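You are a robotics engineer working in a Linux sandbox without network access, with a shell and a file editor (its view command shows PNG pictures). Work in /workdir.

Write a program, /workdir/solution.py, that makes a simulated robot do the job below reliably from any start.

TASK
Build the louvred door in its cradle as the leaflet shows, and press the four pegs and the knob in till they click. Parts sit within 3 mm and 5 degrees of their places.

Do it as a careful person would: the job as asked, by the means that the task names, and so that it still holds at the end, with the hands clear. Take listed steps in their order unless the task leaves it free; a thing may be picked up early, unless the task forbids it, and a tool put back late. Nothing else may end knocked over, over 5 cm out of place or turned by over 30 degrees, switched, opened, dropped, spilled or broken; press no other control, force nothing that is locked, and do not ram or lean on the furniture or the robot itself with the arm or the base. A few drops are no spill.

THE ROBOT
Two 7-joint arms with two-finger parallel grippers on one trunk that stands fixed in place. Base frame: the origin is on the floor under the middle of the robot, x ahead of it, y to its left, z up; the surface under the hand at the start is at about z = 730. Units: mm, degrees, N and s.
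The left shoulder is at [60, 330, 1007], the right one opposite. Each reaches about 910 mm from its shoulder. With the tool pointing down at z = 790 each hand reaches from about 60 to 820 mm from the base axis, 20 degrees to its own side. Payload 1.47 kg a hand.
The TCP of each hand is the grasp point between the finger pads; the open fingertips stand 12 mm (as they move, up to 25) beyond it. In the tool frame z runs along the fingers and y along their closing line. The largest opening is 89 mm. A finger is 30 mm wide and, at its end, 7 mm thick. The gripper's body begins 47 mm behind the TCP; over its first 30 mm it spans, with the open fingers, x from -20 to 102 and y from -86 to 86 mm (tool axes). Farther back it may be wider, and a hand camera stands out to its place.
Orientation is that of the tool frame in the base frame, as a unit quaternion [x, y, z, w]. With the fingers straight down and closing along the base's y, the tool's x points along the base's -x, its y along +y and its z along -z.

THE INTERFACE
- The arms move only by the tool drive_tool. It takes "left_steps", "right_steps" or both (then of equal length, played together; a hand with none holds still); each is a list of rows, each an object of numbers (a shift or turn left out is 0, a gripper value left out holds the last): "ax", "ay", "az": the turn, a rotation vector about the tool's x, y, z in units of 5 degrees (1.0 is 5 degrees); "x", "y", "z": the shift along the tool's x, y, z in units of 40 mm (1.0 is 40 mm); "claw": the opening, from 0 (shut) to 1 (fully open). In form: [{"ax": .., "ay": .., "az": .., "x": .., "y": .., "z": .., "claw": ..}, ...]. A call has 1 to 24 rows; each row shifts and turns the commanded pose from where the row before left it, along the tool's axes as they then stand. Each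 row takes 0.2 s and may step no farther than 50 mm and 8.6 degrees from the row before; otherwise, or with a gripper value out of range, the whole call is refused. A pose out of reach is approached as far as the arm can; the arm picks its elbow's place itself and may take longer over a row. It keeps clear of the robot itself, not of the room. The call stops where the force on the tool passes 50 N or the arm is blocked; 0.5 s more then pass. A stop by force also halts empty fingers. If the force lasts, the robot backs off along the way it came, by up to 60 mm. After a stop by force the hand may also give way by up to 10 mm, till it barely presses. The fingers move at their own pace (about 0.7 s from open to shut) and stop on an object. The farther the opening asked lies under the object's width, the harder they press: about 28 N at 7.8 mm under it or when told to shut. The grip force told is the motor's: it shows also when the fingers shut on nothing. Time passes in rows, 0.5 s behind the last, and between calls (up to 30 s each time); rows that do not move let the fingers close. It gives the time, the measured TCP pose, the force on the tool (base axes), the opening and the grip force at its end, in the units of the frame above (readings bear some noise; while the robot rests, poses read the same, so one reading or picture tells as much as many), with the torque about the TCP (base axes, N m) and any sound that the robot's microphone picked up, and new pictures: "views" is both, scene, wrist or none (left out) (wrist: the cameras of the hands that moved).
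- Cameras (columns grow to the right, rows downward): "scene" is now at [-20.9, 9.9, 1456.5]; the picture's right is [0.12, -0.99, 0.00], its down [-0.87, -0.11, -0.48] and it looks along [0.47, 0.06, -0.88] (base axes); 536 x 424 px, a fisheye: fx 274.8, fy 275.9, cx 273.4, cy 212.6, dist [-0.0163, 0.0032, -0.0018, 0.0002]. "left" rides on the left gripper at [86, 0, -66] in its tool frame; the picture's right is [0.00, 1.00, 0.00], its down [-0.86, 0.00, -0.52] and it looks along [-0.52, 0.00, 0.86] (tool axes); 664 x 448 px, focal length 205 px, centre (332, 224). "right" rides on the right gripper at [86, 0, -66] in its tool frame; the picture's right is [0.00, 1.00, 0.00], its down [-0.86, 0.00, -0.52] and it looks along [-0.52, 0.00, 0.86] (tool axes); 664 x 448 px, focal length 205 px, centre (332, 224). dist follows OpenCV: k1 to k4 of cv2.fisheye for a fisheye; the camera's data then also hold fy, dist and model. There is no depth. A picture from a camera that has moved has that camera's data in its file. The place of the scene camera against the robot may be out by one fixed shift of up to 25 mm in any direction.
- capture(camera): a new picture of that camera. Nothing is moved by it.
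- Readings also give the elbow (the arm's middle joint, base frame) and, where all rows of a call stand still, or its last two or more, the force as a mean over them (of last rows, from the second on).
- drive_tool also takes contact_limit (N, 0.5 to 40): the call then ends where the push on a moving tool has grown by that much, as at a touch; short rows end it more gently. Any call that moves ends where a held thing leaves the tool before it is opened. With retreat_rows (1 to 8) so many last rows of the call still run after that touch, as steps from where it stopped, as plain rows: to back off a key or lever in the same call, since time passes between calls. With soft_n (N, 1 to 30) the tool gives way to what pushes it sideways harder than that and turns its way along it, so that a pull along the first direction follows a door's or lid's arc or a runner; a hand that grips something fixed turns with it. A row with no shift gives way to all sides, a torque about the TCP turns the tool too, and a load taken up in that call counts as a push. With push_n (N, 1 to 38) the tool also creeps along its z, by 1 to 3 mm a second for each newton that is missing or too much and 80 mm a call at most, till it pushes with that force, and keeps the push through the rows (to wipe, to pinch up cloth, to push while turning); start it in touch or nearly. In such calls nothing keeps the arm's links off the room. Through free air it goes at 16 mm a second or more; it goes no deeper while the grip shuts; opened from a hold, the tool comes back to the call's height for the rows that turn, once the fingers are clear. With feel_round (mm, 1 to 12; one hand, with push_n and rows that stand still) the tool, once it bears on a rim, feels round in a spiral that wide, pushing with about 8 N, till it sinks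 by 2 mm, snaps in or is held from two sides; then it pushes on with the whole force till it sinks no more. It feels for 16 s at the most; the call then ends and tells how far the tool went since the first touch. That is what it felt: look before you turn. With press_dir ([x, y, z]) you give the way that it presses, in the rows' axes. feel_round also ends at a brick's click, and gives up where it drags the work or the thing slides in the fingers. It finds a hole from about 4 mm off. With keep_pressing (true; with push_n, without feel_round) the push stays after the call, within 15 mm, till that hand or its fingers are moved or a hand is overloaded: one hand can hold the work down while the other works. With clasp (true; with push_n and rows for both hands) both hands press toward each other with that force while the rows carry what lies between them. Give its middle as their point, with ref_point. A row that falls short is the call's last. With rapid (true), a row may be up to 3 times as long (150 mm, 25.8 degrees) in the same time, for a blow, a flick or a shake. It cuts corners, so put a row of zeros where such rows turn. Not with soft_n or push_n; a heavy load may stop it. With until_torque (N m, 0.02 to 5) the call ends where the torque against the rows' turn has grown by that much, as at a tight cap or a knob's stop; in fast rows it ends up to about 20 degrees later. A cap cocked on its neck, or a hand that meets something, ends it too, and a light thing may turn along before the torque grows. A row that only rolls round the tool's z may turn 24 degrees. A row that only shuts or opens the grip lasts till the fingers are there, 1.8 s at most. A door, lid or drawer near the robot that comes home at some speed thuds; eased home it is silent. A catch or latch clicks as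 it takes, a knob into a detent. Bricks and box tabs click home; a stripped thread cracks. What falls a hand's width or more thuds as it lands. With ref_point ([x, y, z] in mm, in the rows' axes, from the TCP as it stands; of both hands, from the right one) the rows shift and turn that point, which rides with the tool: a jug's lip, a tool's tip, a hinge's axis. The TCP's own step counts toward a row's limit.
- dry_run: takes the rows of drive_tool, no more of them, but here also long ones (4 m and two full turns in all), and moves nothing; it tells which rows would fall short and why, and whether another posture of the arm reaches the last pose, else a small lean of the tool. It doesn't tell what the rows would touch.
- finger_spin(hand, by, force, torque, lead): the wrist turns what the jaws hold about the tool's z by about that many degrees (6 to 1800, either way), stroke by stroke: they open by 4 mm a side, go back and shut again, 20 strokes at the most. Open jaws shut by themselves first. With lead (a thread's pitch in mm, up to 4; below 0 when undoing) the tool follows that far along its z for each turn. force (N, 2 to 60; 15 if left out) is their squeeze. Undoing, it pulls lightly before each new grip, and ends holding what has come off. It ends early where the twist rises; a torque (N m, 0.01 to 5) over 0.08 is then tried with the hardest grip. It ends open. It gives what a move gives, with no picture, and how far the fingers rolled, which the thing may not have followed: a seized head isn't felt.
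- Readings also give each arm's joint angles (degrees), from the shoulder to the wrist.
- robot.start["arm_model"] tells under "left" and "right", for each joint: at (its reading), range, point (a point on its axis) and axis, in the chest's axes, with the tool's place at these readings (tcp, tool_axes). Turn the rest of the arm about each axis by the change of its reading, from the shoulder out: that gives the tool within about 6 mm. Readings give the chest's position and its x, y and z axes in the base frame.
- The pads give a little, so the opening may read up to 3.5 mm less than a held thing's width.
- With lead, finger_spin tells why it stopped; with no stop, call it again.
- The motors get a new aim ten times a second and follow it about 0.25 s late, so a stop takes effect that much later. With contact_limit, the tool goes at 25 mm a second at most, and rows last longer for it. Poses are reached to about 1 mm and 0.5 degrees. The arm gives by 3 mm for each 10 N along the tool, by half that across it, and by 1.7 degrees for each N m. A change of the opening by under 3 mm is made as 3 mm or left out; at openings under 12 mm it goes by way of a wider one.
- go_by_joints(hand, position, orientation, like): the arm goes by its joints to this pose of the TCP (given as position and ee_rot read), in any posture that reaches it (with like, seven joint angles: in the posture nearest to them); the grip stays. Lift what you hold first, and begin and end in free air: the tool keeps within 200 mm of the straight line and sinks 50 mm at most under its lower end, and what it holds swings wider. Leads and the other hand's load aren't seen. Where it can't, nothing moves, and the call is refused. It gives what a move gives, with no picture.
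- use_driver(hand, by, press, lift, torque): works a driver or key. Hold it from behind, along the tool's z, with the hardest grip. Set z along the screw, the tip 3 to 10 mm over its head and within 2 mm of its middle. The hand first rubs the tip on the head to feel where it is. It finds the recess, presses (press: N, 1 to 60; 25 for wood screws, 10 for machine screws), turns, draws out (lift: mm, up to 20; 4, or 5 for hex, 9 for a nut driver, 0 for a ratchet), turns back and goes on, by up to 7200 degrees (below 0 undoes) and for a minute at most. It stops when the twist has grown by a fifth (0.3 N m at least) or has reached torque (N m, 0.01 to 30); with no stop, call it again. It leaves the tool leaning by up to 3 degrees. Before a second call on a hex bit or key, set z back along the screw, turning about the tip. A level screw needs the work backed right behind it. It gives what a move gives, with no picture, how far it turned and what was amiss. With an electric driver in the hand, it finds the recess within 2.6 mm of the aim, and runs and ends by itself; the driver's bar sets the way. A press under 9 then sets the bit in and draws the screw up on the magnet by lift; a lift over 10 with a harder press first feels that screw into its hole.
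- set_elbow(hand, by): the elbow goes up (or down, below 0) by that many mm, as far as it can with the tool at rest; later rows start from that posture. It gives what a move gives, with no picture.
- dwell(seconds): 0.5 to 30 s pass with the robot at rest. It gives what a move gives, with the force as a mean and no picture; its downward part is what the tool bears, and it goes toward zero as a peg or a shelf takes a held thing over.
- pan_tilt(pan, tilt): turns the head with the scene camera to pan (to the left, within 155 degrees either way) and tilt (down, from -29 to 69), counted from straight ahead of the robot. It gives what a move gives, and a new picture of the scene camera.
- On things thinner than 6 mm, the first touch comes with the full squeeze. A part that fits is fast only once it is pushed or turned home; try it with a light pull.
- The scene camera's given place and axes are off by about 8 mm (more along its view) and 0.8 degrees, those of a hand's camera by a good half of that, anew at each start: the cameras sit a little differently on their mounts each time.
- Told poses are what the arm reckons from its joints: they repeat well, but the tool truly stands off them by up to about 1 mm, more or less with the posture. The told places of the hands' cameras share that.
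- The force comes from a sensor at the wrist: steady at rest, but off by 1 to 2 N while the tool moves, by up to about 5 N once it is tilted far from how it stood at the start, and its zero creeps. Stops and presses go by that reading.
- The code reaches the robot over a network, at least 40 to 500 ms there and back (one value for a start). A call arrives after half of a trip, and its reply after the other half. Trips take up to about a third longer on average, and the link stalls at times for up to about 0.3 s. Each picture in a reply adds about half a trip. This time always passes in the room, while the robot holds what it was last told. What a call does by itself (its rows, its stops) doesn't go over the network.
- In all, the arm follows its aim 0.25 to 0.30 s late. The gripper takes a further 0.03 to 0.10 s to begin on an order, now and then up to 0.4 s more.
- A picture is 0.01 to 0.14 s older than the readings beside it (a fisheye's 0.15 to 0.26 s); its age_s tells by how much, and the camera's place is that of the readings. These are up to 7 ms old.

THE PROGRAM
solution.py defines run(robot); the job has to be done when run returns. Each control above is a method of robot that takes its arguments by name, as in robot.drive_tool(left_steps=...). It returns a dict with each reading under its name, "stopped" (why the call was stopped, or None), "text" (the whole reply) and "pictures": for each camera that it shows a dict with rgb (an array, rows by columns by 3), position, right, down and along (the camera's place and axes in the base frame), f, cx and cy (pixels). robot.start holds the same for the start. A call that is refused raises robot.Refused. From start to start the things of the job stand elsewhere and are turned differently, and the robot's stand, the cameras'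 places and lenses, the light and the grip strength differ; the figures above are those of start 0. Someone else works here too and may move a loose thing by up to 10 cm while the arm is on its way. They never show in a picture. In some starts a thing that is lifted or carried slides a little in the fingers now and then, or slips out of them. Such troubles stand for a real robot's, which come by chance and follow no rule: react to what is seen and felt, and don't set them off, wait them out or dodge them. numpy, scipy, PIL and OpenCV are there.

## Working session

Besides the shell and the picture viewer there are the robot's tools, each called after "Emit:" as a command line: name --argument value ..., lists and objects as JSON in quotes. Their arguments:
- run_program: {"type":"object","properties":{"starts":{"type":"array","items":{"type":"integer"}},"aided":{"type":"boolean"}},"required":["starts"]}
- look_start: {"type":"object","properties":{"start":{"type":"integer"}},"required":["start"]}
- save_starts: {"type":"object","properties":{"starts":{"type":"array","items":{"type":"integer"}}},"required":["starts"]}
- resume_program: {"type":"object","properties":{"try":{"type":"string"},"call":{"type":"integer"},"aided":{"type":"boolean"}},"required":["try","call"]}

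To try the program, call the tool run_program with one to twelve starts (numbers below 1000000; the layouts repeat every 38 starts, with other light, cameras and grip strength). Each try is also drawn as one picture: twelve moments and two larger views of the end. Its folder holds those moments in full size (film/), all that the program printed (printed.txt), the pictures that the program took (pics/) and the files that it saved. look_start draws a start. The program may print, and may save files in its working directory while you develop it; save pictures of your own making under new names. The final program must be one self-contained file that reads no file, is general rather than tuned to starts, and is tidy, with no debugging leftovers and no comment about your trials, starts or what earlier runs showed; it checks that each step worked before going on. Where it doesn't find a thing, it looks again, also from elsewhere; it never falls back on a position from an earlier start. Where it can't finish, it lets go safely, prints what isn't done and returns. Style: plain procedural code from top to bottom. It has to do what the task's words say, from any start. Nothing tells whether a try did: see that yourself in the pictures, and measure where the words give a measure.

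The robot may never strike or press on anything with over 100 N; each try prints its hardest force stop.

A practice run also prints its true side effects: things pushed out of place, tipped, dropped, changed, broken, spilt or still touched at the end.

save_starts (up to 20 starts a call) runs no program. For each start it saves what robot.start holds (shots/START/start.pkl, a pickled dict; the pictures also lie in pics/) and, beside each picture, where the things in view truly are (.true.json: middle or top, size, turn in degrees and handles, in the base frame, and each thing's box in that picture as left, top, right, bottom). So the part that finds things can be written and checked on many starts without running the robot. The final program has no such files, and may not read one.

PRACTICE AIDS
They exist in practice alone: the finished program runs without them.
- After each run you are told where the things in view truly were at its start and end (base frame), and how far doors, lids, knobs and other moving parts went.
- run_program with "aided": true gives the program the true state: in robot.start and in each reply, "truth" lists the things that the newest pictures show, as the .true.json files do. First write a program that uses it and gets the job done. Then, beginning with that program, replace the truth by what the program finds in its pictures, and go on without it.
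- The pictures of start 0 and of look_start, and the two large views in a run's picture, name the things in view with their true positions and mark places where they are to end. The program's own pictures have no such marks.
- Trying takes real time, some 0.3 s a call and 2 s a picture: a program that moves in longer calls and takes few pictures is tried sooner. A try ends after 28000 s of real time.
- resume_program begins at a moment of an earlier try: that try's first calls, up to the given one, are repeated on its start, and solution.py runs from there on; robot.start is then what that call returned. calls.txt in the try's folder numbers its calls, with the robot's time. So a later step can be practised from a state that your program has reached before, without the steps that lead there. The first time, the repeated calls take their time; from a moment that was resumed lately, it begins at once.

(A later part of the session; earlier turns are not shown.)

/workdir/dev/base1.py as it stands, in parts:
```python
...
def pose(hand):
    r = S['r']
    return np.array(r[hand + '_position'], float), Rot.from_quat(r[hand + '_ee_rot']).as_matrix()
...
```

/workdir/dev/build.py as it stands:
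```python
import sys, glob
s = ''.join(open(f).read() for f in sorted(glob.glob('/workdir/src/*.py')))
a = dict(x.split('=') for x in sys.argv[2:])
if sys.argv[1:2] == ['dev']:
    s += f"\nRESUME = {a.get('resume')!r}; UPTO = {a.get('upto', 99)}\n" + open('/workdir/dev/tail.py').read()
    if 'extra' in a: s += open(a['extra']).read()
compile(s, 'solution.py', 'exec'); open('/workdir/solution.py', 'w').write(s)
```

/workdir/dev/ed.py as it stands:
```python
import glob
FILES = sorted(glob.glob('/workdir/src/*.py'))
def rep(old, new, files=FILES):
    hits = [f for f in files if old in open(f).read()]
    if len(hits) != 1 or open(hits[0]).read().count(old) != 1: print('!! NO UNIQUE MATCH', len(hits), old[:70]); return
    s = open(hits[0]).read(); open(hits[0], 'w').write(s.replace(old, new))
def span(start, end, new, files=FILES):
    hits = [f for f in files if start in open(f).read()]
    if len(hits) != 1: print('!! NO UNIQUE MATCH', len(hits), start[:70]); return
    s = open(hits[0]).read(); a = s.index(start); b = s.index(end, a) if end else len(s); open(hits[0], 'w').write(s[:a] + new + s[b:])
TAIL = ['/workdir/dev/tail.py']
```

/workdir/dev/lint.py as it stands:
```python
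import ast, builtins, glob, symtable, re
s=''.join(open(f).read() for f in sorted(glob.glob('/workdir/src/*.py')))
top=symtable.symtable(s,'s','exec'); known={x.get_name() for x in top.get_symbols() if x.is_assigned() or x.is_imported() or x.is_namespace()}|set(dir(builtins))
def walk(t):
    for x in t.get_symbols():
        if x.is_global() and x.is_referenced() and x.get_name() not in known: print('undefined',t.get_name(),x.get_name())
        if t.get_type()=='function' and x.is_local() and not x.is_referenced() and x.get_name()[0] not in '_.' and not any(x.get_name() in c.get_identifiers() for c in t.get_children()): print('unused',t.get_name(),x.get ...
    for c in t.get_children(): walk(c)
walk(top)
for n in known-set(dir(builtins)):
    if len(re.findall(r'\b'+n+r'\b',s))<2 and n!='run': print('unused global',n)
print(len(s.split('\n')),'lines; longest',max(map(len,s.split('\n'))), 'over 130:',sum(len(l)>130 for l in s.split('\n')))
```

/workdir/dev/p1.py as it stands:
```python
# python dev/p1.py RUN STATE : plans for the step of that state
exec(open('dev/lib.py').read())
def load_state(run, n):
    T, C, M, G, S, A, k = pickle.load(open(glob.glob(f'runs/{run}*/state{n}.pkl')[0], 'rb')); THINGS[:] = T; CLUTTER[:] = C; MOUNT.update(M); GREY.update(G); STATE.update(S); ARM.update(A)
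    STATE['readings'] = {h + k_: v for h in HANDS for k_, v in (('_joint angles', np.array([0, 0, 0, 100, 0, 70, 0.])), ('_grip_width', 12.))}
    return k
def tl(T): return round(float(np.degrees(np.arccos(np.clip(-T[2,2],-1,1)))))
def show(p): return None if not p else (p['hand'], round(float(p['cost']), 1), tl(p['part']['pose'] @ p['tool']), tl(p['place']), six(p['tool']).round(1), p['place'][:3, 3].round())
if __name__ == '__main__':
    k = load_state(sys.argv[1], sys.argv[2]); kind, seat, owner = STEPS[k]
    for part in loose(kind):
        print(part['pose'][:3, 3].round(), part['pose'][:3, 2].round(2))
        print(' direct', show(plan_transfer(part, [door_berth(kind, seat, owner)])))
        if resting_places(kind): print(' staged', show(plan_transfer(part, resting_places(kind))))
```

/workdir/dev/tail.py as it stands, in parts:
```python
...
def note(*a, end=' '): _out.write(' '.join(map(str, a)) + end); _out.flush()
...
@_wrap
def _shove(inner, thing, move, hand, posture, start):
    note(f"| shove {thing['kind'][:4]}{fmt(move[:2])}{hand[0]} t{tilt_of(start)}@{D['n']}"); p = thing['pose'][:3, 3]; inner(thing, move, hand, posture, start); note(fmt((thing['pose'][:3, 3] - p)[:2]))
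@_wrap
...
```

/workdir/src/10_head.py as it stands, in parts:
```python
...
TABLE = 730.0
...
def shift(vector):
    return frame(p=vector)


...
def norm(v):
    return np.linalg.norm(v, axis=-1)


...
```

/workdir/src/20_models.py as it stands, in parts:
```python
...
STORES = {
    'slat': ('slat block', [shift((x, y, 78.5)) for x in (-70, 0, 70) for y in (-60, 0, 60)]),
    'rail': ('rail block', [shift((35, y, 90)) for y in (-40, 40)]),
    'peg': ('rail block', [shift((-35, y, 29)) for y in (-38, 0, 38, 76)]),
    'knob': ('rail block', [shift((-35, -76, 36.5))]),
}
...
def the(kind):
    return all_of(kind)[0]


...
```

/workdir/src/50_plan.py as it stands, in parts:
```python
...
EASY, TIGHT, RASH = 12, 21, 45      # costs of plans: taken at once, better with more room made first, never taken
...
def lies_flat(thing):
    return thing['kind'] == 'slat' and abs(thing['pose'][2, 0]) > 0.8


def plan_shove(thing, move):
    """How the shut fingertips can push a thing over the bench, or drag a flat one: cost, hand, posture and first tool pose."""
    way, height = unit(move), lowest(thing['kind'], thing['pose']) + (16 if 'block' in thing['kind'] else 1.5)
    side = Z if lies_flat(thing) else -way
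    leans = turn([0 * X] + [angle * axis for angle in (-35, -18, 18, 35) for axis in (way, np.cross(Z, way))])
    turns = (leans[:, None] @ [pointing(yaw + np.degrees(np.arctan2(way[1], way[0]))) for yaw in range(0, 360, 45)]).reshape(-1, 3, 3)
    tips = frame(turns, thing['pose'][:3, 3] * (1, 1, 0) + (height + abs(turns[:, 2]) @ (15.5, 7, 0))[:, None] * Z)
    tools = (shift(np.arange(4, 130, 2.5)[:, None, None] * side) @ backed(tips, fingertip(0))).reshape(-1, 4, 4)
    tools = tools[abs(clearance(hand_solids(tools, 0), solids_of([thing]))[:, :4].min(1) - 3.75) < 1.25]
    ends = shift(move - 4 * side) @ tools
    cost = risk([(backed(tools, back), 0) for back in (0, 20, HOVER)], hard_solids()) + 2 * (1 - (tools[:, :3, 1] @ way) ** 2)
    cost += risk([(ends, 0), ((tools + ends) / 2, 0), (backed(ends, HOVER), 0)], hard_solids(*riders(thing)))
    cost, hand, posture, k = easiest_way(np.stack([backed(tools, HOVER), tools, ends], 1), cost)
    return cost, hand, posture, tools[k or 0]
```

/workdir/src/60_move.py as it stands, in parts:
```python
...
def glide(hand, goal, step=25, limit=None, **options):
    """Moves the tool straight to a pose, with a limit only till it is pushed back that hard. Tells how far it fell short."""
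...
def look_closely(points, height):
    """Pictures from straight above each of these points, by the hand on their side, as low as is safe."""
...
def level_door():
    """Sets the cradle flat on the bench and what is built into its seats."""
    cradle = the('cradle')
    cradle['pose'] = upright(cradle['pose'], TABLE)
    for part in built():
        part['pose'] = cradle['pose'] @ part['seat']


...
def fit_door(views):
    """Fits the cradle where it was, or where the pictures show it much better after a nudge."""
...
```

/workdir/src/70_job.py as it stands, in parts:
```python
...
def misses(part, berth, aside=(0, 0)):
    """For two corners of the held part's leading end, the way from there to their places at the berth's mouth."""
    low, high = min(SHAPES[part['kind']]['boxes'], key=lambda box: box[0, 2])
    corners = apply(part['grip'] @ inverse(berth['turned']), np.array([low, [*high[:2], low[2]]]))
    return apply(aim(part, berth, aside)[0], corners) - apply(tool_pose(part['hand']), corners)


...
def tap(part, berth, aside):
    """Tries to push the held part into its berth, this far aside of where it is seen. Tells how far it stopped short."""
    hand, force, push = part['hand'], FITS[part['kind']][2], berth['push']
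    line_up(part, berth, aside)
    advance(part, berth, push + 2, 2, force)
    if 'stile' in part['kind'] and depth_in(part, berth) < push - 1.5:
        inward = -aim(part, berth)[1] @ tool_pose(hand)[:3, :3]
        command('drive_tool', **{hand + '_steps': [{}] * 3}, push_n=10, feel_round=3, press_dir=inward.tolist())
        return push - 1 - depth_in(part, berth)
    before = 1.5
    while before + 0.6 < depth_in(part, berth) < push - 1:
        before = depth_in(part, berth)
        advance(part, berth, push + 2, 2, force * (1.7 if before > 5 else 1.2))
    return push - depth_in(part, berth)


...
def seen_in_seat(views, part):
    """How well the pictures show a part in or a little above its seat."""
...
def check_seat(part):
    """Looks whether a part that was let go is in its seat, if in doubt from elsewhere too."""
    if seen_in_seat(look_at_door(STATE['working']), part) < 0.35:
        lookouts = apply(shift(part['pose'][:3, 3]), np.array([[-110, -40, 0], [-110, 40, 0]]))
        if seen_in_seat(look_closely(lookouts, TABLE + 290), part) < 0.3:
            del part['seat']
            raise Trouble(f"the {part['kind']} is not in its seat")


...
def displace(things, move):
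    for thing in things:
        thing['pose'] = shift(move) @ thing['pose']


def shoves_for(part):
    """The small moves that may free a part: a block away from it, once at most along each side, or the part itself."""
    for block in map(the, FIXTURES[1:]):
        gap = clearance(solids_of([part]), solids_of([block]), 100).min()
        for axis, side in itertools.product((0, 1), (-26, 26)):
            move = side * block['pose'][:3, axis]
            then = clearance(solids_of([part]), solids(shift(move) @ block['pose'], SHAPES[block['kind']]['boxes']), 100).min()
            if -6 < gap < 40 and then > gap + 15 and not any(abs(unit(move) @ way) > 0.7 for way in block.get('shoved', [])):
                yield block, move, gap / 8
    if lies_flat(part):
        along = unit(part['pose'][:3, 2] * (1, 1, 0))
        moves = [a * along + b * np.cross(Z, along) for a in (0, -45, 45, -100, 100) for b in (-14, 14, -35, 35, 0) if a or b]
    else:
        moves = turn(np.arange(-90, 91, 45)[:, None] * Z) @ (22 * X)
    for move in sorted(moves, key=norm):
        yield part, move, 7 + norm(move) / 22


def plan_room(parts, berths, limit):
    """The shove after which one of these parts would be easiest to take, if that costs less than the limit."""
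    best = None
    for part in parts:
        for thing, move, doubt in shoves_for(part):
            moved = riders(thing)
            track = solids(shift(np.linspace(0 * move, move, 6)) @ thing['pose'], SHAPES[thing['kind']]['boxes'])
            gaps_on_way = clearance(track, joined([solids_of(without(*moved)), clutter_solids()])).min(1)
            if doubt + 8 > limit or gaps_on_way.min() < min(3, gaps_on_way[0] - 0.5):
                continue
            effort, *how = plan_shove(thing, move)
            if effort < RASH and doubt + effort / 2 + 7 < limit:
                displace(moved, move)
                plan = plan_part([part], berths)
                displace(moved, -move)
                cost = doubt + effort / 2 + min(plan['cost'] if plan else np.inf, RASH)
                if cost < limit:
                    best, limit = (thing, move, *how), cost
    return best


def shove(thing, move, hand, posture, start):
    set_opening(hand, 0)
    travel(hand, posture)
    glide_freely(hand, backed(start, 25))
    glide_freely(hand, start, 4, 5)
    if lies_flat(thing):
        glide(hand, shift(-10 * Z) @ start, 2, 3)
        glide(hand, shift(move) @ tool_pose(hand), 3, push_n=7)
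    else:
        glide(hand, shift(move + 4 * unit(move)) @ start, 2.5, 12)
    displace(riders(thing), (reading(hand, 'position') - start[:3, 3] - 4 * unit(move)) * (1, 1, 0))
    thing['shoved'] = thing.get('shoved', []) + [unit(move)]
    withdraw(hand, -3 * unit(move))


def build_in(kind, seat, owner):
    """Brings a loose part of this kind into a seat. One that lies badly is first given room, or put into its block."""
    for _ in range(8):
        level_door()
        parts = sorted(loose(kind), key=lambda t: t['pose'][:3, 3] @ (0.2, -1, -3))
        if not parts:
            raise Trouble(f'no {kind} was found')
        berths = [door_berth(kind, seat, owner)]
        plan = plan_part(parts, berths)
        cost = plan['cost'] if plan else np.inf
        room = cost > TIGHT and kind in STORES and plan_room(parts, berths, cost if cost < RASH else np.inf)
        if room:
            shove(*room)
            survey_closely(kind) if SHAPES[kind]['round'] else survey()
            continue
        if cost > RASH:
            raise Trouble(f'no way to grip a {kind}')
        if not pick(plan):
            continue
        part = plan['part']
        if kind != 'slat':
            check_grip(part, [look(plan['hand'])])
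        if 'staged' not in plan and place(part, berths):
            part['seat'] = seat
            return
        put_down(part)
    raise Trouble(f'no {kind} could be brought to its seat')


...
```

View /workdir/viz/a.png

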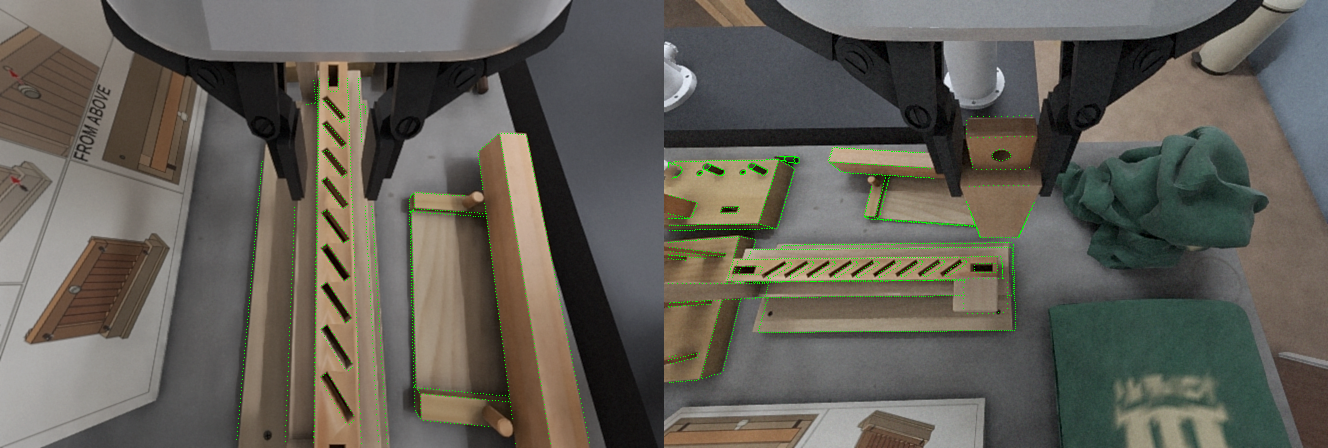

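```bash
cd /workdir && python - <<'E'
exec(open('dev/ed.py').read())
rep('''press_dir=inward.tolist())
''','''press_dir=inward.tolist())
        displace([the('cradle')], misses(part, berth).mean(0) * (-1, -1, 0))    # feeling round may drag it along
''')
rep('''        if seen_in_seat(look_closely(lookouts, TABLE + 290), part) < 0.3:
''','''        views = look_closely(lookouts, TABLE + 290)
        fit_door(views)
        if seen_in_seat(views, part) < 0.3:
''')
E
cat dev/q14.py; sed -n 1,200p dev/q6.py | head -40
```

```text
exec(open("dev/q6.py").read().split("\nif __name__")[0])
k = load_state(sys.argv[1], sys.argv[2]); kind = STEPS[k][0]; berths = [door_berth(*STEPS[k])]; parts = loose(kind)
for t in parts: print(t['pose'][:3, 3].round(), t['pose'][:3, :3].T.round(2).tolist(), 'gap', clearance(solids_of([t]), solids_of(without(t))).min().round(1))
plan = plan_part(parts, berths); print(show(plan), plan and 'staged' in plan)
room = plan_room(parts, berths, np.inf); print(room and (room[0]['kind'], room[1].round(), room[2]))
# peg worlds with the door built
exec(open('dev/p1.py').read().split("if __name__")[0])
OLD = {0: '033_start0', 6: '033_start6', 7: None, 8: '033_start8', 9: '033_start9', 10: '033_start10', 1: '030_start1'}
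def peg_world(s):
    if s < 11:
        run = OLD[s]; ns = sorted((int(f.split('state')[1][:-4].rstrip('t')), f) for f in glob.glob(f'runs/{run}/state*.pkl'))
        n = [f.split('state')[1][:-4] for n, f in ns if pickle.load(open(f, 'rb'))[-1] == 14][0]; load_state(run, n)
    else:
        run = glob.glob(f'runs/03[456]_start{s}')[0][5:]; load_state(run, 0); far = [t['pose'] for t in loose('peg')]; load_state(run, 1)
        poses = pickle.load(open(f'dev/pegs{s}.pkl', 'rb')) + [t['pose'] for t in loose('peg')] + far
        poses = [p for i, p in enumerate(poses) if all(norm(p[:3, 3] - q[:3, 3]) > 20 for q in poses[:i]) and norm(p[:3, 3] - the('rail block')['pose'][:3, 3]) < 250]
        odd = [t for t in loose('rail')]
        THINGS[:] = [t for t in THINGS if t['kind'] in FIXTURES + ('rack', 'knob')] + [dict(kind='peg', pose=p) for p in poses]
        THINGS.extend(dict(kind=k, seat=seat, pose=np.eye(4)) for k, seat, _ in STEPS[:13]); level_door()
        if len(odd) < 2: CLUTTER[:] = []
    clear_clutter(loose('peg'))
def in_block(p): return str(apply(inverse(the('rail block')['pose']), p[None, :3, 3])[0].round().astype(int).tolist()[:2]).replace(' ', '') + f"{heading(inverse(the('rail block')['pose']) @ p @ spin(-90 * Y)):.0f}"
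def brief(p): return '-' if not p else f"{p['cost']:.0f}{p['hand'][0]}{'e' if p['width'] > 30 else ''}"
if __name__ == '__main__':
    for s in map(int, sys.argv[1:]):
        peg_world(s); out = []; t0 = time.time()
        for part in loose('peg'):
            if part['pose'][2, 2] > 0.5: continue
            a = plan_transfer(part, [door_berth(*STEPS[16])]); b = plan_transfer(part, resting_places('peg')) if not a or a['cost'] > 18 else 0
            if b != 0: out.append(f"{in_block(part['pose'])} {brief(a)}/{brief(b)}")
        if out: print(s, ' | '.join(out), flush=True)
```

```bash
cd /workdir && python - <<'E'
exec(open('dev/ed.py').read())
rep('''def plan_shove(thing, move):
    """How the shut fingertips can push a thing over the bench, or drag a flat one: cost, hand, posture and first tool pose."""
''','''def plan_shove(thing, move, drag):
    """How the shut fingertips can push a thing over the bench, or drag it: cost, hand, posture and first tool pose."""
''')
rep("side = Z if lies_flat(thing) else -way","side = Z if drag else -way")
rep("yield block, move, gap / 8","yield block, move, False, gap / 8")
rep('''        yield part, move, 7 + norm(move) / 22
''','''        for drag in (False, True)[:1 + lies_flat(part)]:
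            yield part, move, drag, 7 + norm(move) / 22 + 3 * drag
''')
rep("for thing, move, doubt in shoves_for(part):","for thing, move, drag, doubt in shoves_for(part):")
rep("effort, *how = plan_shove(thing, move)","effort, *how = plan_shove(thing, move, drag)")
rep("best, limit = (thing, move, *how), cost","best, limit = (thing, move, drag, *how), cost")
rep("def shove(thing, move, hand, posture, start):","def shove(thing, move, drag, hand, posture, start):")
rep('''    if lies_flat(thing):
        glide(hand, shift(-10 * Z)''','''    if drag:
        glide(hand, shift(-10 * Z)''')
rep('''    for _ in range(8):
        level_door()''','''    for attempt in range(8):
        level_door()''')
rep('''        room = cost > TIGHT and kind in STORES and''','''        tight = cost > TIGHT + (9 + 6 * attempt) * (kind == 'slat')
        room = tight and kind in STORES and''')
rep("def _shove(inner, thing, move, hand, posture, start):","def _shove(inner, thing, move, drag, hand, posture, start):",TAIL)
rep('''note(f"| shove {thing''','''note(f"| {'drag' if drag else 'shove'} {thing''',TAIL)
rep("inner(thing, move, hand, posture, start)","inner(thing, move, drag, hand, posture, start)",TAIL)
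E
sed -i 's/room\[1\].round(), room\[2\]))/room[1].round(), room[2], room[3]))/' dev/q14.py; ls runs/039_start23/state43* ; for a in "043_start11 460" "043_start14 456" "043_start21 672" "043_start16 624" "039_start23 431"; do echo $a; timeout 300 bash -c "time python dev/q14.py $a" 2>&1 | grep -v "^$\|user\|sys"; done
```

```text
runs/039_start23/state431.pkl
runs/039_start23/state431t.pkl
043_start11 460
[605. 244. 747.] [[0.19, -0.01, 0.98], [-0.4, 0.91, 0.09], [-0.9, -0.41, 0.17]] gap 1.0
('left', 49.6, 11, 90, array([  23.8,    0. ,   58. , -127.3,   -0. ,  127.3]), array([ 604., -157.,  913.])) True
('slat', array([35., 31., -0.]), True, 'left')
real	0m8.218s
043_start14 456
[434. 389. 733.] [[-0.01, 0.0, -1.0], [1.0, 0.0, -0.01], [0.0, -1.0, -0.0]] gap 0.5
None None
('slat', array([-0., 45.,  0.]), False, 'right')
real	0m8.260s
043_start21 672
[371. 131. 734.] [[0.0, -0.0, -1.0], [1.0, -0.03, 0.0], [-0.03, -1.0, 0.0]] gap 6.1
None None
('slat', array([ 1., 45.,  0.]), False, 'right')
real	0m7.734s
043_start16 624
[521. 293. 750.] [[-0.02, 0.01, -1.0], [0.93, -0.36, -0.02], [-0.36, -0.93, -0.0]] gap 0.2
None None
('slat', array([ 33., -13.,   0.]), True, 'left')
real	0m16.680s
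039_start23 431
[421. 186. 733.] [[-0.01, -0.0, -1.0], [-0.98, 0.18, 0.0], [0.18, 0.98, -0.0]] gap 1.5
None None
('slat', array([-18., -98.,   0.]), True, 'right')
real	0m7.245s
```

```bash
cd /workdir && python - <<'E'
exec(open('dev/ed.py').read())
span('''        cost = plan['cost'] if plan else np.inf
        tight''','''        if room:''','''        cost = plan['cost'] if plan else np.inf
        allowance = (10 + 6 * attempt) * (kind == 'slat')      # a lying slat is never easy, and moving it may not help
        tight = cost > TIGHT + allowance and kind in STORES
        room = tight and plan_room(parts, berths, cost if cost < RASH else np.inf)
''')
rep("        if cost > RASH:\n","        if cost > RASH + allowance:\n")
E
python dev/build.py dev; python dev/lint.py | grep -v unused | head
```

```text
2042 lines; longest 139 over 130: 16
```

Emit:
run_program --starts '[62,63,67,68,70,72,74,75]' --aided true

```text
start 62: the program ran to its end; ended at 1262 s after 759 calls; force stops 0; side effects: none; picture: runs/046_start62/film.png
truly, at the start (base frame, mm): hinge stile middle [336.0, 193.0, 763.0], turned -92.0 degrees; knob stile middle [268.0, 195.0, 763.0], turned -92.0 degrees; tenoned rail middle [340.0, -70.0, 820.0], turned -90.0 degrees; tenoned rail middle [340.0, -150.0, 820.0], turned -90.0 degrees; louvre slat middle [438.0, -95.0, 808.0], turned -88.0 degrees; louvre slat middle [440.0, -155.0, 808.0], turned -88.0 degrees; louvre slat middle [442.0, -214.0, 808.0], turned -88.0 degrees; louvre slat middle [508.0, -92.0, 808.0], turned -88.0 degrees; louvre slat middle [510.0, -152.0, 808.0], turned -88.0 degrees; louvre slat middle [512.0, -212.0, 808.0], turned -88.0 degrees; louvre slat middle [578.0, -90.0,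 808.0], turned -88.0 degrees; louvre slat middle [580.0, -150.0, 808.0], turned -88.0 degrees; louvre slat middle [582.0, -210.0, 808.0], turned -88.0 degrees; walnut peg middle [226.0, -13.0, 736.0], turned -113.0 degrees; walnut peg middle [379.0, -35.0, 736.0], turned 90.0 degrees; walnut peg middle [360.0, -232.0, 736.0], turned -151.0 degrees
truly, at the end (base frame, mm): hinge stile middle [445.0, 210.0, 797.0], turned -90.0 degrees; knob stile middle [445.0, 210.0, 951.0], turned -90.0 degrees; tenoned rail middle [445.0, 360.0, 874.0], turned 90.0 degrees; tenoned rail middle [445.0, 60.0, 874.0], turned -90.0 degrees; louvre slat middle [445.0, 322.0, 868.0], turned -55.0 degrees; louvre slat middle [445.0, 238.0, 868.0], turned -55.0 degrees; louvre slat middle [445.0, 154.0, 868.0], turned -55.0 degrees; louvre slat middle [445.0, 294.0, 868.0], turned -55.0 degrees; louvre slat middle [445.0, 210.0, 868.0], turned -55.0 degrees; louvre slat middle [445.0, 126.0, 868.0], turned -55.0 degrees; louvre slat middle [445.0, 266.0, 868.0], turned -55.0 degrees; louvre slat middle [445.0, 182.0, 868.0], turned -55.0 degrees; louvre slat middle [445.0, 98.0, 868.0], turned -55.0 degrees; walnut peg middle [432.0, 360.0, 802.0], turned 90.0 degrees; walnut peg middle [432.0, 360.0, 946.0], turned -90.0 degrees; walnut peg middle [432.0, 60.0, 802.0], turned -90.0 degrees

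start 63: the program ran to its end; ended at 1279 s after 660 calls; force stops 0; side effects: none; picture: runs/046_start63/film.png
truly, at the start (base frame, mm): hinge stile middle [411.0, 353.0, 763.0], turned -90.0 degrees; knob stile middle [343.0, 353.0, 763.0], turned -90.0 degrees; tenoned rail middle [440.0, -20.0, 820.0], turned -90.0 degrees; tenoned rail middle [440.0, -100.0, 820.0], turned -90.0 degrees; louvre slat middle [522.0, -5.0, 808.0], turned -81.0 degrees; louvre slat middle [531.0, -64.0, 808.0], turned -81.0 degrees; louvre slat middle [540.0, -123.0, 808.0], turned -81.0 degrees; louvre slat middle [592.0, 6.0, 808.0], turned -81.0 degrees; louvre slat middle [600.0, -53.0, 808.0], turned -81.0 degrees; louvre slat middle [609.0, -113.0, 808.0], turned -81.0 degrees; louvre slat middle [661.0, 16.0, 808.0], turned -81.0 degrees; louvre slat middle [670.0, -43.0, 808.0], turned -81.0 degrees; louvre slat middle [679.0, -102.0, 808.0], turned -81.0 degrees; walnut peg middle [370.0, 16.0, 759.0], turned 90.0 degrees; walnut peg middle [328.0, -138.0, 736.0], turned 96.0 degrees; walnut peg middle [370.0, -60.0, 759.0], turned 90.0 degrees
truly, at the end (base frame, mm): hinge stile middle [541.0, 259.0, 797.0], turned -91.0 degrees; knob stile middle [541.0, 259.0, 950.0], turned -91.0 degrees; tenoned rail middle [442.0, 510.0, 745.0], turned -160.0 degrees; tenoned rail middle [538.0, 108.0, 874.0], turned -91.0 degrees; louvre slat middle [543.0, 370.0, 868.0], turned -56.0 degrees; louvre slat middle [541.0, 286.0, 868.0], turned -56.0 degrees; louvre slat middle [540.0, 202.0, 868.0], turned -56.0 degrees; louvre slat middle [542.0, 342.0, 868.0], turned -56.0 degrees; louvre slat middle [541.0, 258.0, 868.0], turned -56.0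 degrees; louvre slat middle [539.0, 174.0, 868.0], turned -56.0 degrees; louvre slat middle [542.0, 314.0, 868.0], turned -56.0 degrees; louvre slat middle [540.0, 230.0, 868.0], turned 124.0 degrees; louvre slat middle [539.0, 146.0, 868.0], turned -56.0 degrees; walnut peg middle [531.0, 409.0, 802.0], turned -94.0 degrees; walnut peg middle [531.0, 409.0, 945.0], turned 89.0 degrees; walnut peg middle [525.0, 109.0, 802.0], turned -91.0 degrees

start 67: the program ran to its end; ended at 1189 s after 679 calls; force stops 0; side effects: none; picture: runs/046_start67/film.png
truly, at the start (base frame, mm): hinge stile middle [434.0, 313.0, 763.0], turned -91.0 degrees; knob stile middle [366.0, 314.0, 763.0], turned -91.0 degrees; tenoned rail middle [440.0, -20.0, 820.0], turned -90.0 degrees; tenoned rail middle [440.0, -100.0, 820.0], turned -90.0 degrees; louvre slat middle [527.0, -22.0, 808.0], turned -94.0 degrees; louvre slat middle [522.0, -82.0, 808.0], turned -94.0 degrees; louvre slat middle [517.0, -141.0, 808.0], turned -94.0 degrees; louvre slat middle [596.0, -27.0, 808.0], turned -94.0 degrees; louvre slat middle [592.0, -87.0, 808.0], turned -94.0 degrees; louvre slat middle [587.0, -147.0, 808.0], turned -94.0 degrees; louvre slat middle [666.0, -32.0, 808.0], turned -94.0 degrees; louvre slat middle [662.0, -92.0, 808.0], turned -94.0 degrees; louvre slat middle [657.0, -152.0, 808.0], turned -94.0 degrees; walnut peg middle [422.0, 60.0, 736.0], turned 153.0 degrees; walnut peg middle [370.0, -22.0, 759.0], turned 90.0 degrees; walnut peg middle [370.0, -60.0, 759.0], turned 90.0 degrees
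truly, at the end (base frame, mm): hinge stile middle [545.0, 260.0, 797.0], turned -90.0 degrees; knob stile middle [545.0, 260.0, 951.0], turned -90.0 degrees; tenoned rail middle [546.0, 410.0, 874.0], turned -90.0 degrees; tenoned rail middle [545.0, 110.0, 874.0], turned -90.0 degrees; louvre slat middle [545.0, 372.0, 868.0], turned -55.0 degrees; louvre slat middle [545.0, 288.0, 868.0], turned -55.0 degrees; louvre slat middle [545.0, 204.0, 868.0], turned -55.0 degrees; louvre slat middle [545.0, 344.0, 868.0], turned -55.0 degrees; louvre slat middle [545.0, 260.0, 868.0], turned -55.0 degrees; louvre slat middle [545.0, 176.0, 868.0], turned -55.0 degrees; louvre slat middle [545.0, 316.0, 868.0], turned -55.0 degrees; louvre slat middle [545.0, 232.0, 868.0], turned 125.0 degrees; louvre slat middle [545.0, 148.0, 868.0], turned -55.0 degrees; walnut peg middle [532.0, 110.0, 802.0], turned -90.0 degrees; walnut peg middle [533.0, 410.0, 946.0], turned 90.0 degrees; walnut peg middle [533.0, 410.0, 802.0], turned 90.0 degrees

start 68: the program ran to its end; ended at 1433 s after 791 calls; force stops 0; side effects: none; picture: runs/046_start68/film.png
truly, at the start (base frame, mm): hinge stile middle [434.0, 331.0, 763.0], turned -101.0 degrees; knob stile middle [367.0, 344.0, 763.0], turned -101.0 degrees; tenoned rail middle [440.0, -20.0, 820.0], turned -90.0 degrees; tenoned rail middle [435.0, -263.0, 750.0], turned 146.0 degrees; louvre slat middle [538.0, -30.0, 808.0], turned -90.0 degrees; louvre slat middle [538.0, -90.0, 808.0], turned -90.0 degrees; louvre slat middle [538.0, -150.0, 808.0], turned -90.0 degrees; louvre slat middle [608.0, -30.0, 808.0], turned -90.0 degrees; louvre slat middle [608.0, -90.0, 808.0], turned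 -90.0 degrees; louvre slat middle [608.0, -150.0, 808.0], turned -90.0 degrees; louvre slat middle [678.0, -31.0, 808.0], turned -90.0 degrees; louvre slat middle [678.0, -91.0, 808.0], turned -90.0 degrees; louvre slat middle [678.0, -151.0, 808.0], turned -90.0 degrees; walnut peg middle [370.0, 16.0, 759.0], turned 90.0 degrees; walnut peg middle [480.0, -66.0, 736.0], turned -84.0 degrees; walnut peg middle [370.0, -60.0, 759.0], turned 90.0 degrees
truly, at the end (base frame, mm): hinge stile middle [545.0, 260.0, 797.0], turned -90.0 degrees; knob stile middle [546.0, 261.0, 950.0], turned -90.0 degrees; tenoned rail middle [460.0, 484.0, 753.0], turned -160.0 degrees; tenoned rail middle [545.0, 111.0, 874.0], turned -90.0 degrees; louvre slat middle [546.0, 373.0, 868.0], turned -56.0 degrees; louvre slat middle [546.0, 288.0, 868.0], turned -55.0 degrees; louvre slat middle [545.0, 204.0, 868.0], turned -55.0 degrees; louvre slat middle [546.0, 344.0, 868.0], turned -55.0 degrees; louvre slat middle [545.0, 260.0, 868.0], turned -55.0 degrees; louvre slat middle [545.0, 176.0, 868.0], turned -55.0 degrees; louvre slat middle [546.0, 316.0, 868.0], turned 125.0 degrees; louvre slat middle [545.0, 232.0, 868.0], turned 125.0 degrees; louvre slat middle [545.0, 148.0, 868.0], turned -55.0 degrees; walnut peg middle [532.0, 111.0, 802.0], turned -91.0 degrees; walnut peg middle [534.0, 411.0, 945.0], turned 90.0 degrees; walnut peg middle [533.0, 410.0, 802.0], turned 90.0 degrees

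start 70: the program ran to its end; ended at 910 s after 512 calls; force stops 0; side effects: none; picture: runs/046_start70/film.png
truly, at the start (base frame, mm): hinge stile middle [373.0, 193.0, 763.0], turned -91.0 degrees; knob stile middle [305.0, 194.0, 763.0], turned -91.0 degrees; tenoned rail middle [390.0, -120.0, 820.0], turned -90.0 degrees; tenoned rail middle [390.0, -200.0, 820.0], turned -90.0 degrees; louvre slat middle [491.0, -106.0, 808.0], turned -94.0 degrees; louvre slat middle [487.0, -166.0, 808.0], turned -94.0 degrees; louvre slat middle [483.0, -226.0, 808.0], turned -94.0 degrees; louvre slat middle [561.0, -111.0, 808.0], turned -94.0 degrees; louvre slat middle [557.0, -171.0, 808.0], turned -94.0 degrees; louvre slat middle [553.0, -230.0, 808.0], turned -94.0 degrees; louvre slat middle [631.0, -116.0, 808.0], turned -94.0 degrees; louvre slat middle [627.0, -175.0, 808.0], turned -94.0 degrees; louvre slat middle [623.0, -235.0, 808.0], turned -94.0 degrees; walnut peg middle [336.0, -39.0, 736.0], turned -12.0 degrees; walnut peg middle [282.0, -95.0, 736.0], turned 89.0 degrees; walnut peg middle [384.0, -280.0, 736.0], turned 45.0 degrees
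truly, at the end (base frame, mm): hinge stile middle [495.0, 160.0, 797.0], turned -90.0 degrees; knob stile middle [305.0, 194.0, 763.0], turned -91.0 degrees; tenoned rail middle [495.0, 310.0, 874.0], turned -90.0 degrees; tenoned rail middle [495.0, 10.0, 874.0], turned -90.0 degrees; louvre slat middle [495.0, 272.0, 868.0], turned -55.0 degrees; louvre slat middle [495.0, 188.0, 868.0], turned -55.0 degrees; louvre slat middle [495.0, 104.0, 868.0], turned -55.0 degrees; louvre slat middle [495.0, 244.0, 868.0], turned -55.0 degrees; louvre slat middle [495.0, 160.0, 868.0], turned -55.0 degrees; louvre slat middle [495.0, 76.0, 868.0], turned -55.0 degrees; louvre slat middle [495.0, 216.0, 868.0], turned 124.0 degrees; louvre slat middle [495.0, 132.0, 868.0], turned -55.0 degrees; louvre slat middle [494.0, 47.0, 869.0], turned -55.0 degrees; walnut peg middle [336.0, -39.0, 736.0], turned -12.0 degrees; walnut peg middle [282.0, -95.0, 736.0], turned 89.0 degrees; walnut peg middle [384.0, -280.0, 736.0], turned 45.0 degrees

start 72: the program ran to its end; ended at 1378 s after 750 calls; force stops 0; side effects: none; picture: runs/046_start72/film.png
truly, at the start (base frame, mm): hinge stile middle [381.0, 244.0, 763.0], turned -87.0 degrees; knob stile middle [313.0, 240.0, 763.0], turned -87.0 degrees; tenoned rail middle [390.0, -20.0, 820.0], turned -90.0 degrees; tenoned rail middle [390.0, -100.0, 820.0], turned -90.0 degrees; louvre slat middle [481.0, -23.0, 808.0], turned -96.0 degrees; louvre slat middle [474.0, -83.0, 808.0], turned -96.0 degrees; louvre slat middle [468.0, -142.0, 808.0], turned -96.0 degrees; louvre slat middle [550.0, -31.0, 808.0], turned -96.0 degrees; louvre slat middle [544.0, -90.0, 808.0], turned -96.0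 degrees; louvre slat middle [537.0, -150.0, 808.0], turned -96.0 degrees; louvre slat middle [620.0, -38.0, 808.0], turned -96.0 degrees; louvre slat middle [613.0, -98.0, 808.0], turned -96.0 degrees; louvre slat middle [607.0, -158.0, 808.0], turned -96.0 degrees; walnut peg middle [275.0, 31.0, 736.0], turned -99.0 degrees; walnut peg middle [275.0, -45.0, 736.0], turned 94.0 degrees; walnut peg middle [357.0, -171.0, 736.0], turned -160.0 degrees
truly, at the end (base frame, mm): hinge stile middle [495.0, 261.0, 797.0], turned -90.0 degrees; knob stile middle [496.0, 261.0, 951.0], turned -90.0 degrees; tenoned rail middle [495.0, 411.0, 874.0], turned -90.0 degrees; tenoned rail middle [495.0, 110.0, 874.0], turned -90.0 degrees; louvre slat middle [495.0, 372.0, 868.0], turned -55.0 degrees; louvre slat middle [495.0, 288.0, 868.0], turned -55.0 degrees; louvre slat middle [495.0, 204.0, 868.0], turned -55.0 degrees; louvre slat middle [495.0, 344.0, 868.0], turned -55.0 degrees; louvre slat middle [495.0, 261.0, 868.0], turned -55.0 degrees; louvre slat middle [495.0, 177.0, 868.0], turned -55.0 degrees; louvre slat middle [495.0, 317.0, 868.0], turned -55.0 degrees; louvre slat middle [495.0, 232.0, 868.0], turned -55.0 degrees; louvre slat middle [495.0, 149.0, 868.0], turned -55.0 degrees; walnut peg middle [483.0, 411.0, 946.0], turned 90.0 degrees; walnut peg middle [482.0, 411.0, 802.0], turned 90.0 degrees; walnut peg middle [482.0, 111.0, 802.0], turned -90.0 degrees

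start 74: the program ran to its end; ended at 1844 s after 972 calls; force stops 0; side effects: none; picture: runs/046_start74/film.png
truly, at the start (base frame, mm): hinge stile middle [312.0, 126.0, 763.0], turned -92.0 degrees; knob stile middle [244.0, 129.0, 763.0], turned -92.0 degrees; tenoned rail middle [340.0, -170.0, 820.0], turned -90.0 degrees; tenoned rail middle [340.0, -250.0, 820.0], turned -90.0 degrees; louvre slat middle [421.0, -174.0, 808.0], turned -85.0 degrees; louvre slat middle [426.0, -234.0, 808.0], turned -85.0 degrees; louvre slat middle [431.0, -293.0, 808.0], turned -85.0 degrees; louvre slat middle [490.0, -168.0, 808.0], turned -85.0 degrees; louvre slat middle [495.0, -228.0, 808.0], turned -85.0 degrees; louvre slat middle [500.0, -288.0, 808.0], turned -85.0 degrees; louvre slat middle [560.0, -162.0, 808.0], turned -85.0 degrees; louvre slat middle [565.0, -222.0, 808.0], turned -85.0 degrees; louvre slat middle [570.0, -282.0, 808.0], turned -85.0 degrees; walnut peg middle [228.0, -237.0, 736.0], turned 84.0 degrees; walnut peg middle [270.0, -172.0, 759.0], turned 90.0 degrees; walnut peg middle [270.0, -210.0, 759.0], turned 90.0 degrees
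truly, at the end (base frame, mm): hinge stile middle [445.0, 110.0, 797.0], turned -90.0 degrees; knob stile middle [445.0, 110.0, 951.0], turned -90.0 degrees; tenoned rail middle [446.0, 260.0, 874.0], turned -90.0 degrees; tenoned rail middle [445.0, -40.0, 874.0], turned -90.0 degrees; louvre slat middle [446.0, 222.0, 868.0], turned -55.0 degrees; louvre slat middle [445.0, 138.0, 868.0], turned -55.0 degrees; louvre slat middle [445.0, 54.0, 868.0], turned -55.0 degrees; louvre slat middle [445.0, 194.0, 868.0], turned -55.0 degrees; louvre slat middle [445.0, 110.0, 868.0], turned -55.0 degrees; louvre slat middle [445.0, 26.0, 868.0], turned -55.0 degrees; louvre slat middle [445.0, 166.0, 868.0], turned -55.0 degrees; louvre slat middle [445.0, 82.0, 868.0], turned -55.0 degrees; louvre slat middle [445.0, -2.0, 868.0], turned -55.0 degrees; walnut peg middle [432.0, -40.0, 802.0], turned -91.0 degrees; walnut peg middle [433.0, 260.0, 946.0], turned 90.0 degrees; walnut peg middle [433.0, 260.0, 802.0], turned -90.0 degrees

start 75: the program ran to its end; ended at 1247 s after 739 calls; force stops 0; side effects: none; picture: runs/046_start75/film.png
truly, at the start (base frame, mm): hinge stile middle [425.0, 219.0, 763.0], turned -88.0 degrees; knob stile middle [357.0, 217.0, 763.0], turned -88.0 degrees; tenoned rail middle [440.0, -120.0, 820.0], turned -90.0 degrees; tenoned rail middle [440.0, -200.0, 820.0], turned -90.0 degrees; louvre slat middle [523.0, -125.0, 808.0], turned -86.0 degrees; louvre slat middle [527.0, -185.0, 808.0], turned -86.0 degrees; louvre slat middle [531.0, -244.0, 808.0], turned -86.0 degrees; louvre slat middle [593.0, -120.0, 808.0], turned -86.0 degrees; louvre slat middle [597.0, -180.0, 808.0], turned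 -86.0 degrees; louvre slat middle [601.0, -240.0, 808.0], turned -86.0 degrees; louvre slat middle [663.0, -116.0, 808.0], turned -86.0 degrees; louvre slat middle [667.0, -176.0, 808.0], turned -86.0 degrees; louvre slat middle [671.0, -236.0, 808.0], turned -86.0 degrees; walnut peg middle [328.0, -152.0, 736.0], turned 94.0 degrees; walnut peg middle [370.0, -122.0, 759.0], turned 90.0 degrees; walnut peg middle [370.0, -160.0, 759.0], turned 90.0 degrees
truly, at the end (base frame, mm): hinge stile middle [545.0, 161.0, 797.0], turned -90.0 degrees; knob stile middle [545.0, 161.0, 951.0], turned -90.0 degrees; tenoned rail middle [545.0, 311.0, 874.0], turned -90.0 degrees; tenoned rail middle [545.0, 11.0, 874.0], turned -90.0 degrees; louvre slat middle [545.0, 273.0, 868.0], turned -55.0 degrees; louvre slat middle [545.0, 189.0, 868.0], turned -55.0 degrees; louvre slat middle [545.0, 105.0, 868.0], turned -55.0 degrees; louvre slat middle [545.0, 245.0, 868.0], turned -55.0 degrees; louvre slat middle [545.0, 161.0, 868.0], turned 125.0 degrees; louvre slat middle [545.0, 76.0, 868.0], turned -55.0 degrees; louvre slat middle [545.0, 216.0, 868.0], turned 125.0 degrees; louvre slat middle [545.0, 133.0, 868.0], turned -55.0 degrees; louvre slat middle [545.0, 49.0, 868.0], turned -55.0 degrees; walnut peg middle [532.0, 11.0, 802.0], turned -91.0 degrees; walnut peg middle [532.0, 311.0, 946.0], turned 90.0 degrees; walnut peg middle [532.0, 311.0, 802.0], turned 91.0 degrees
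```

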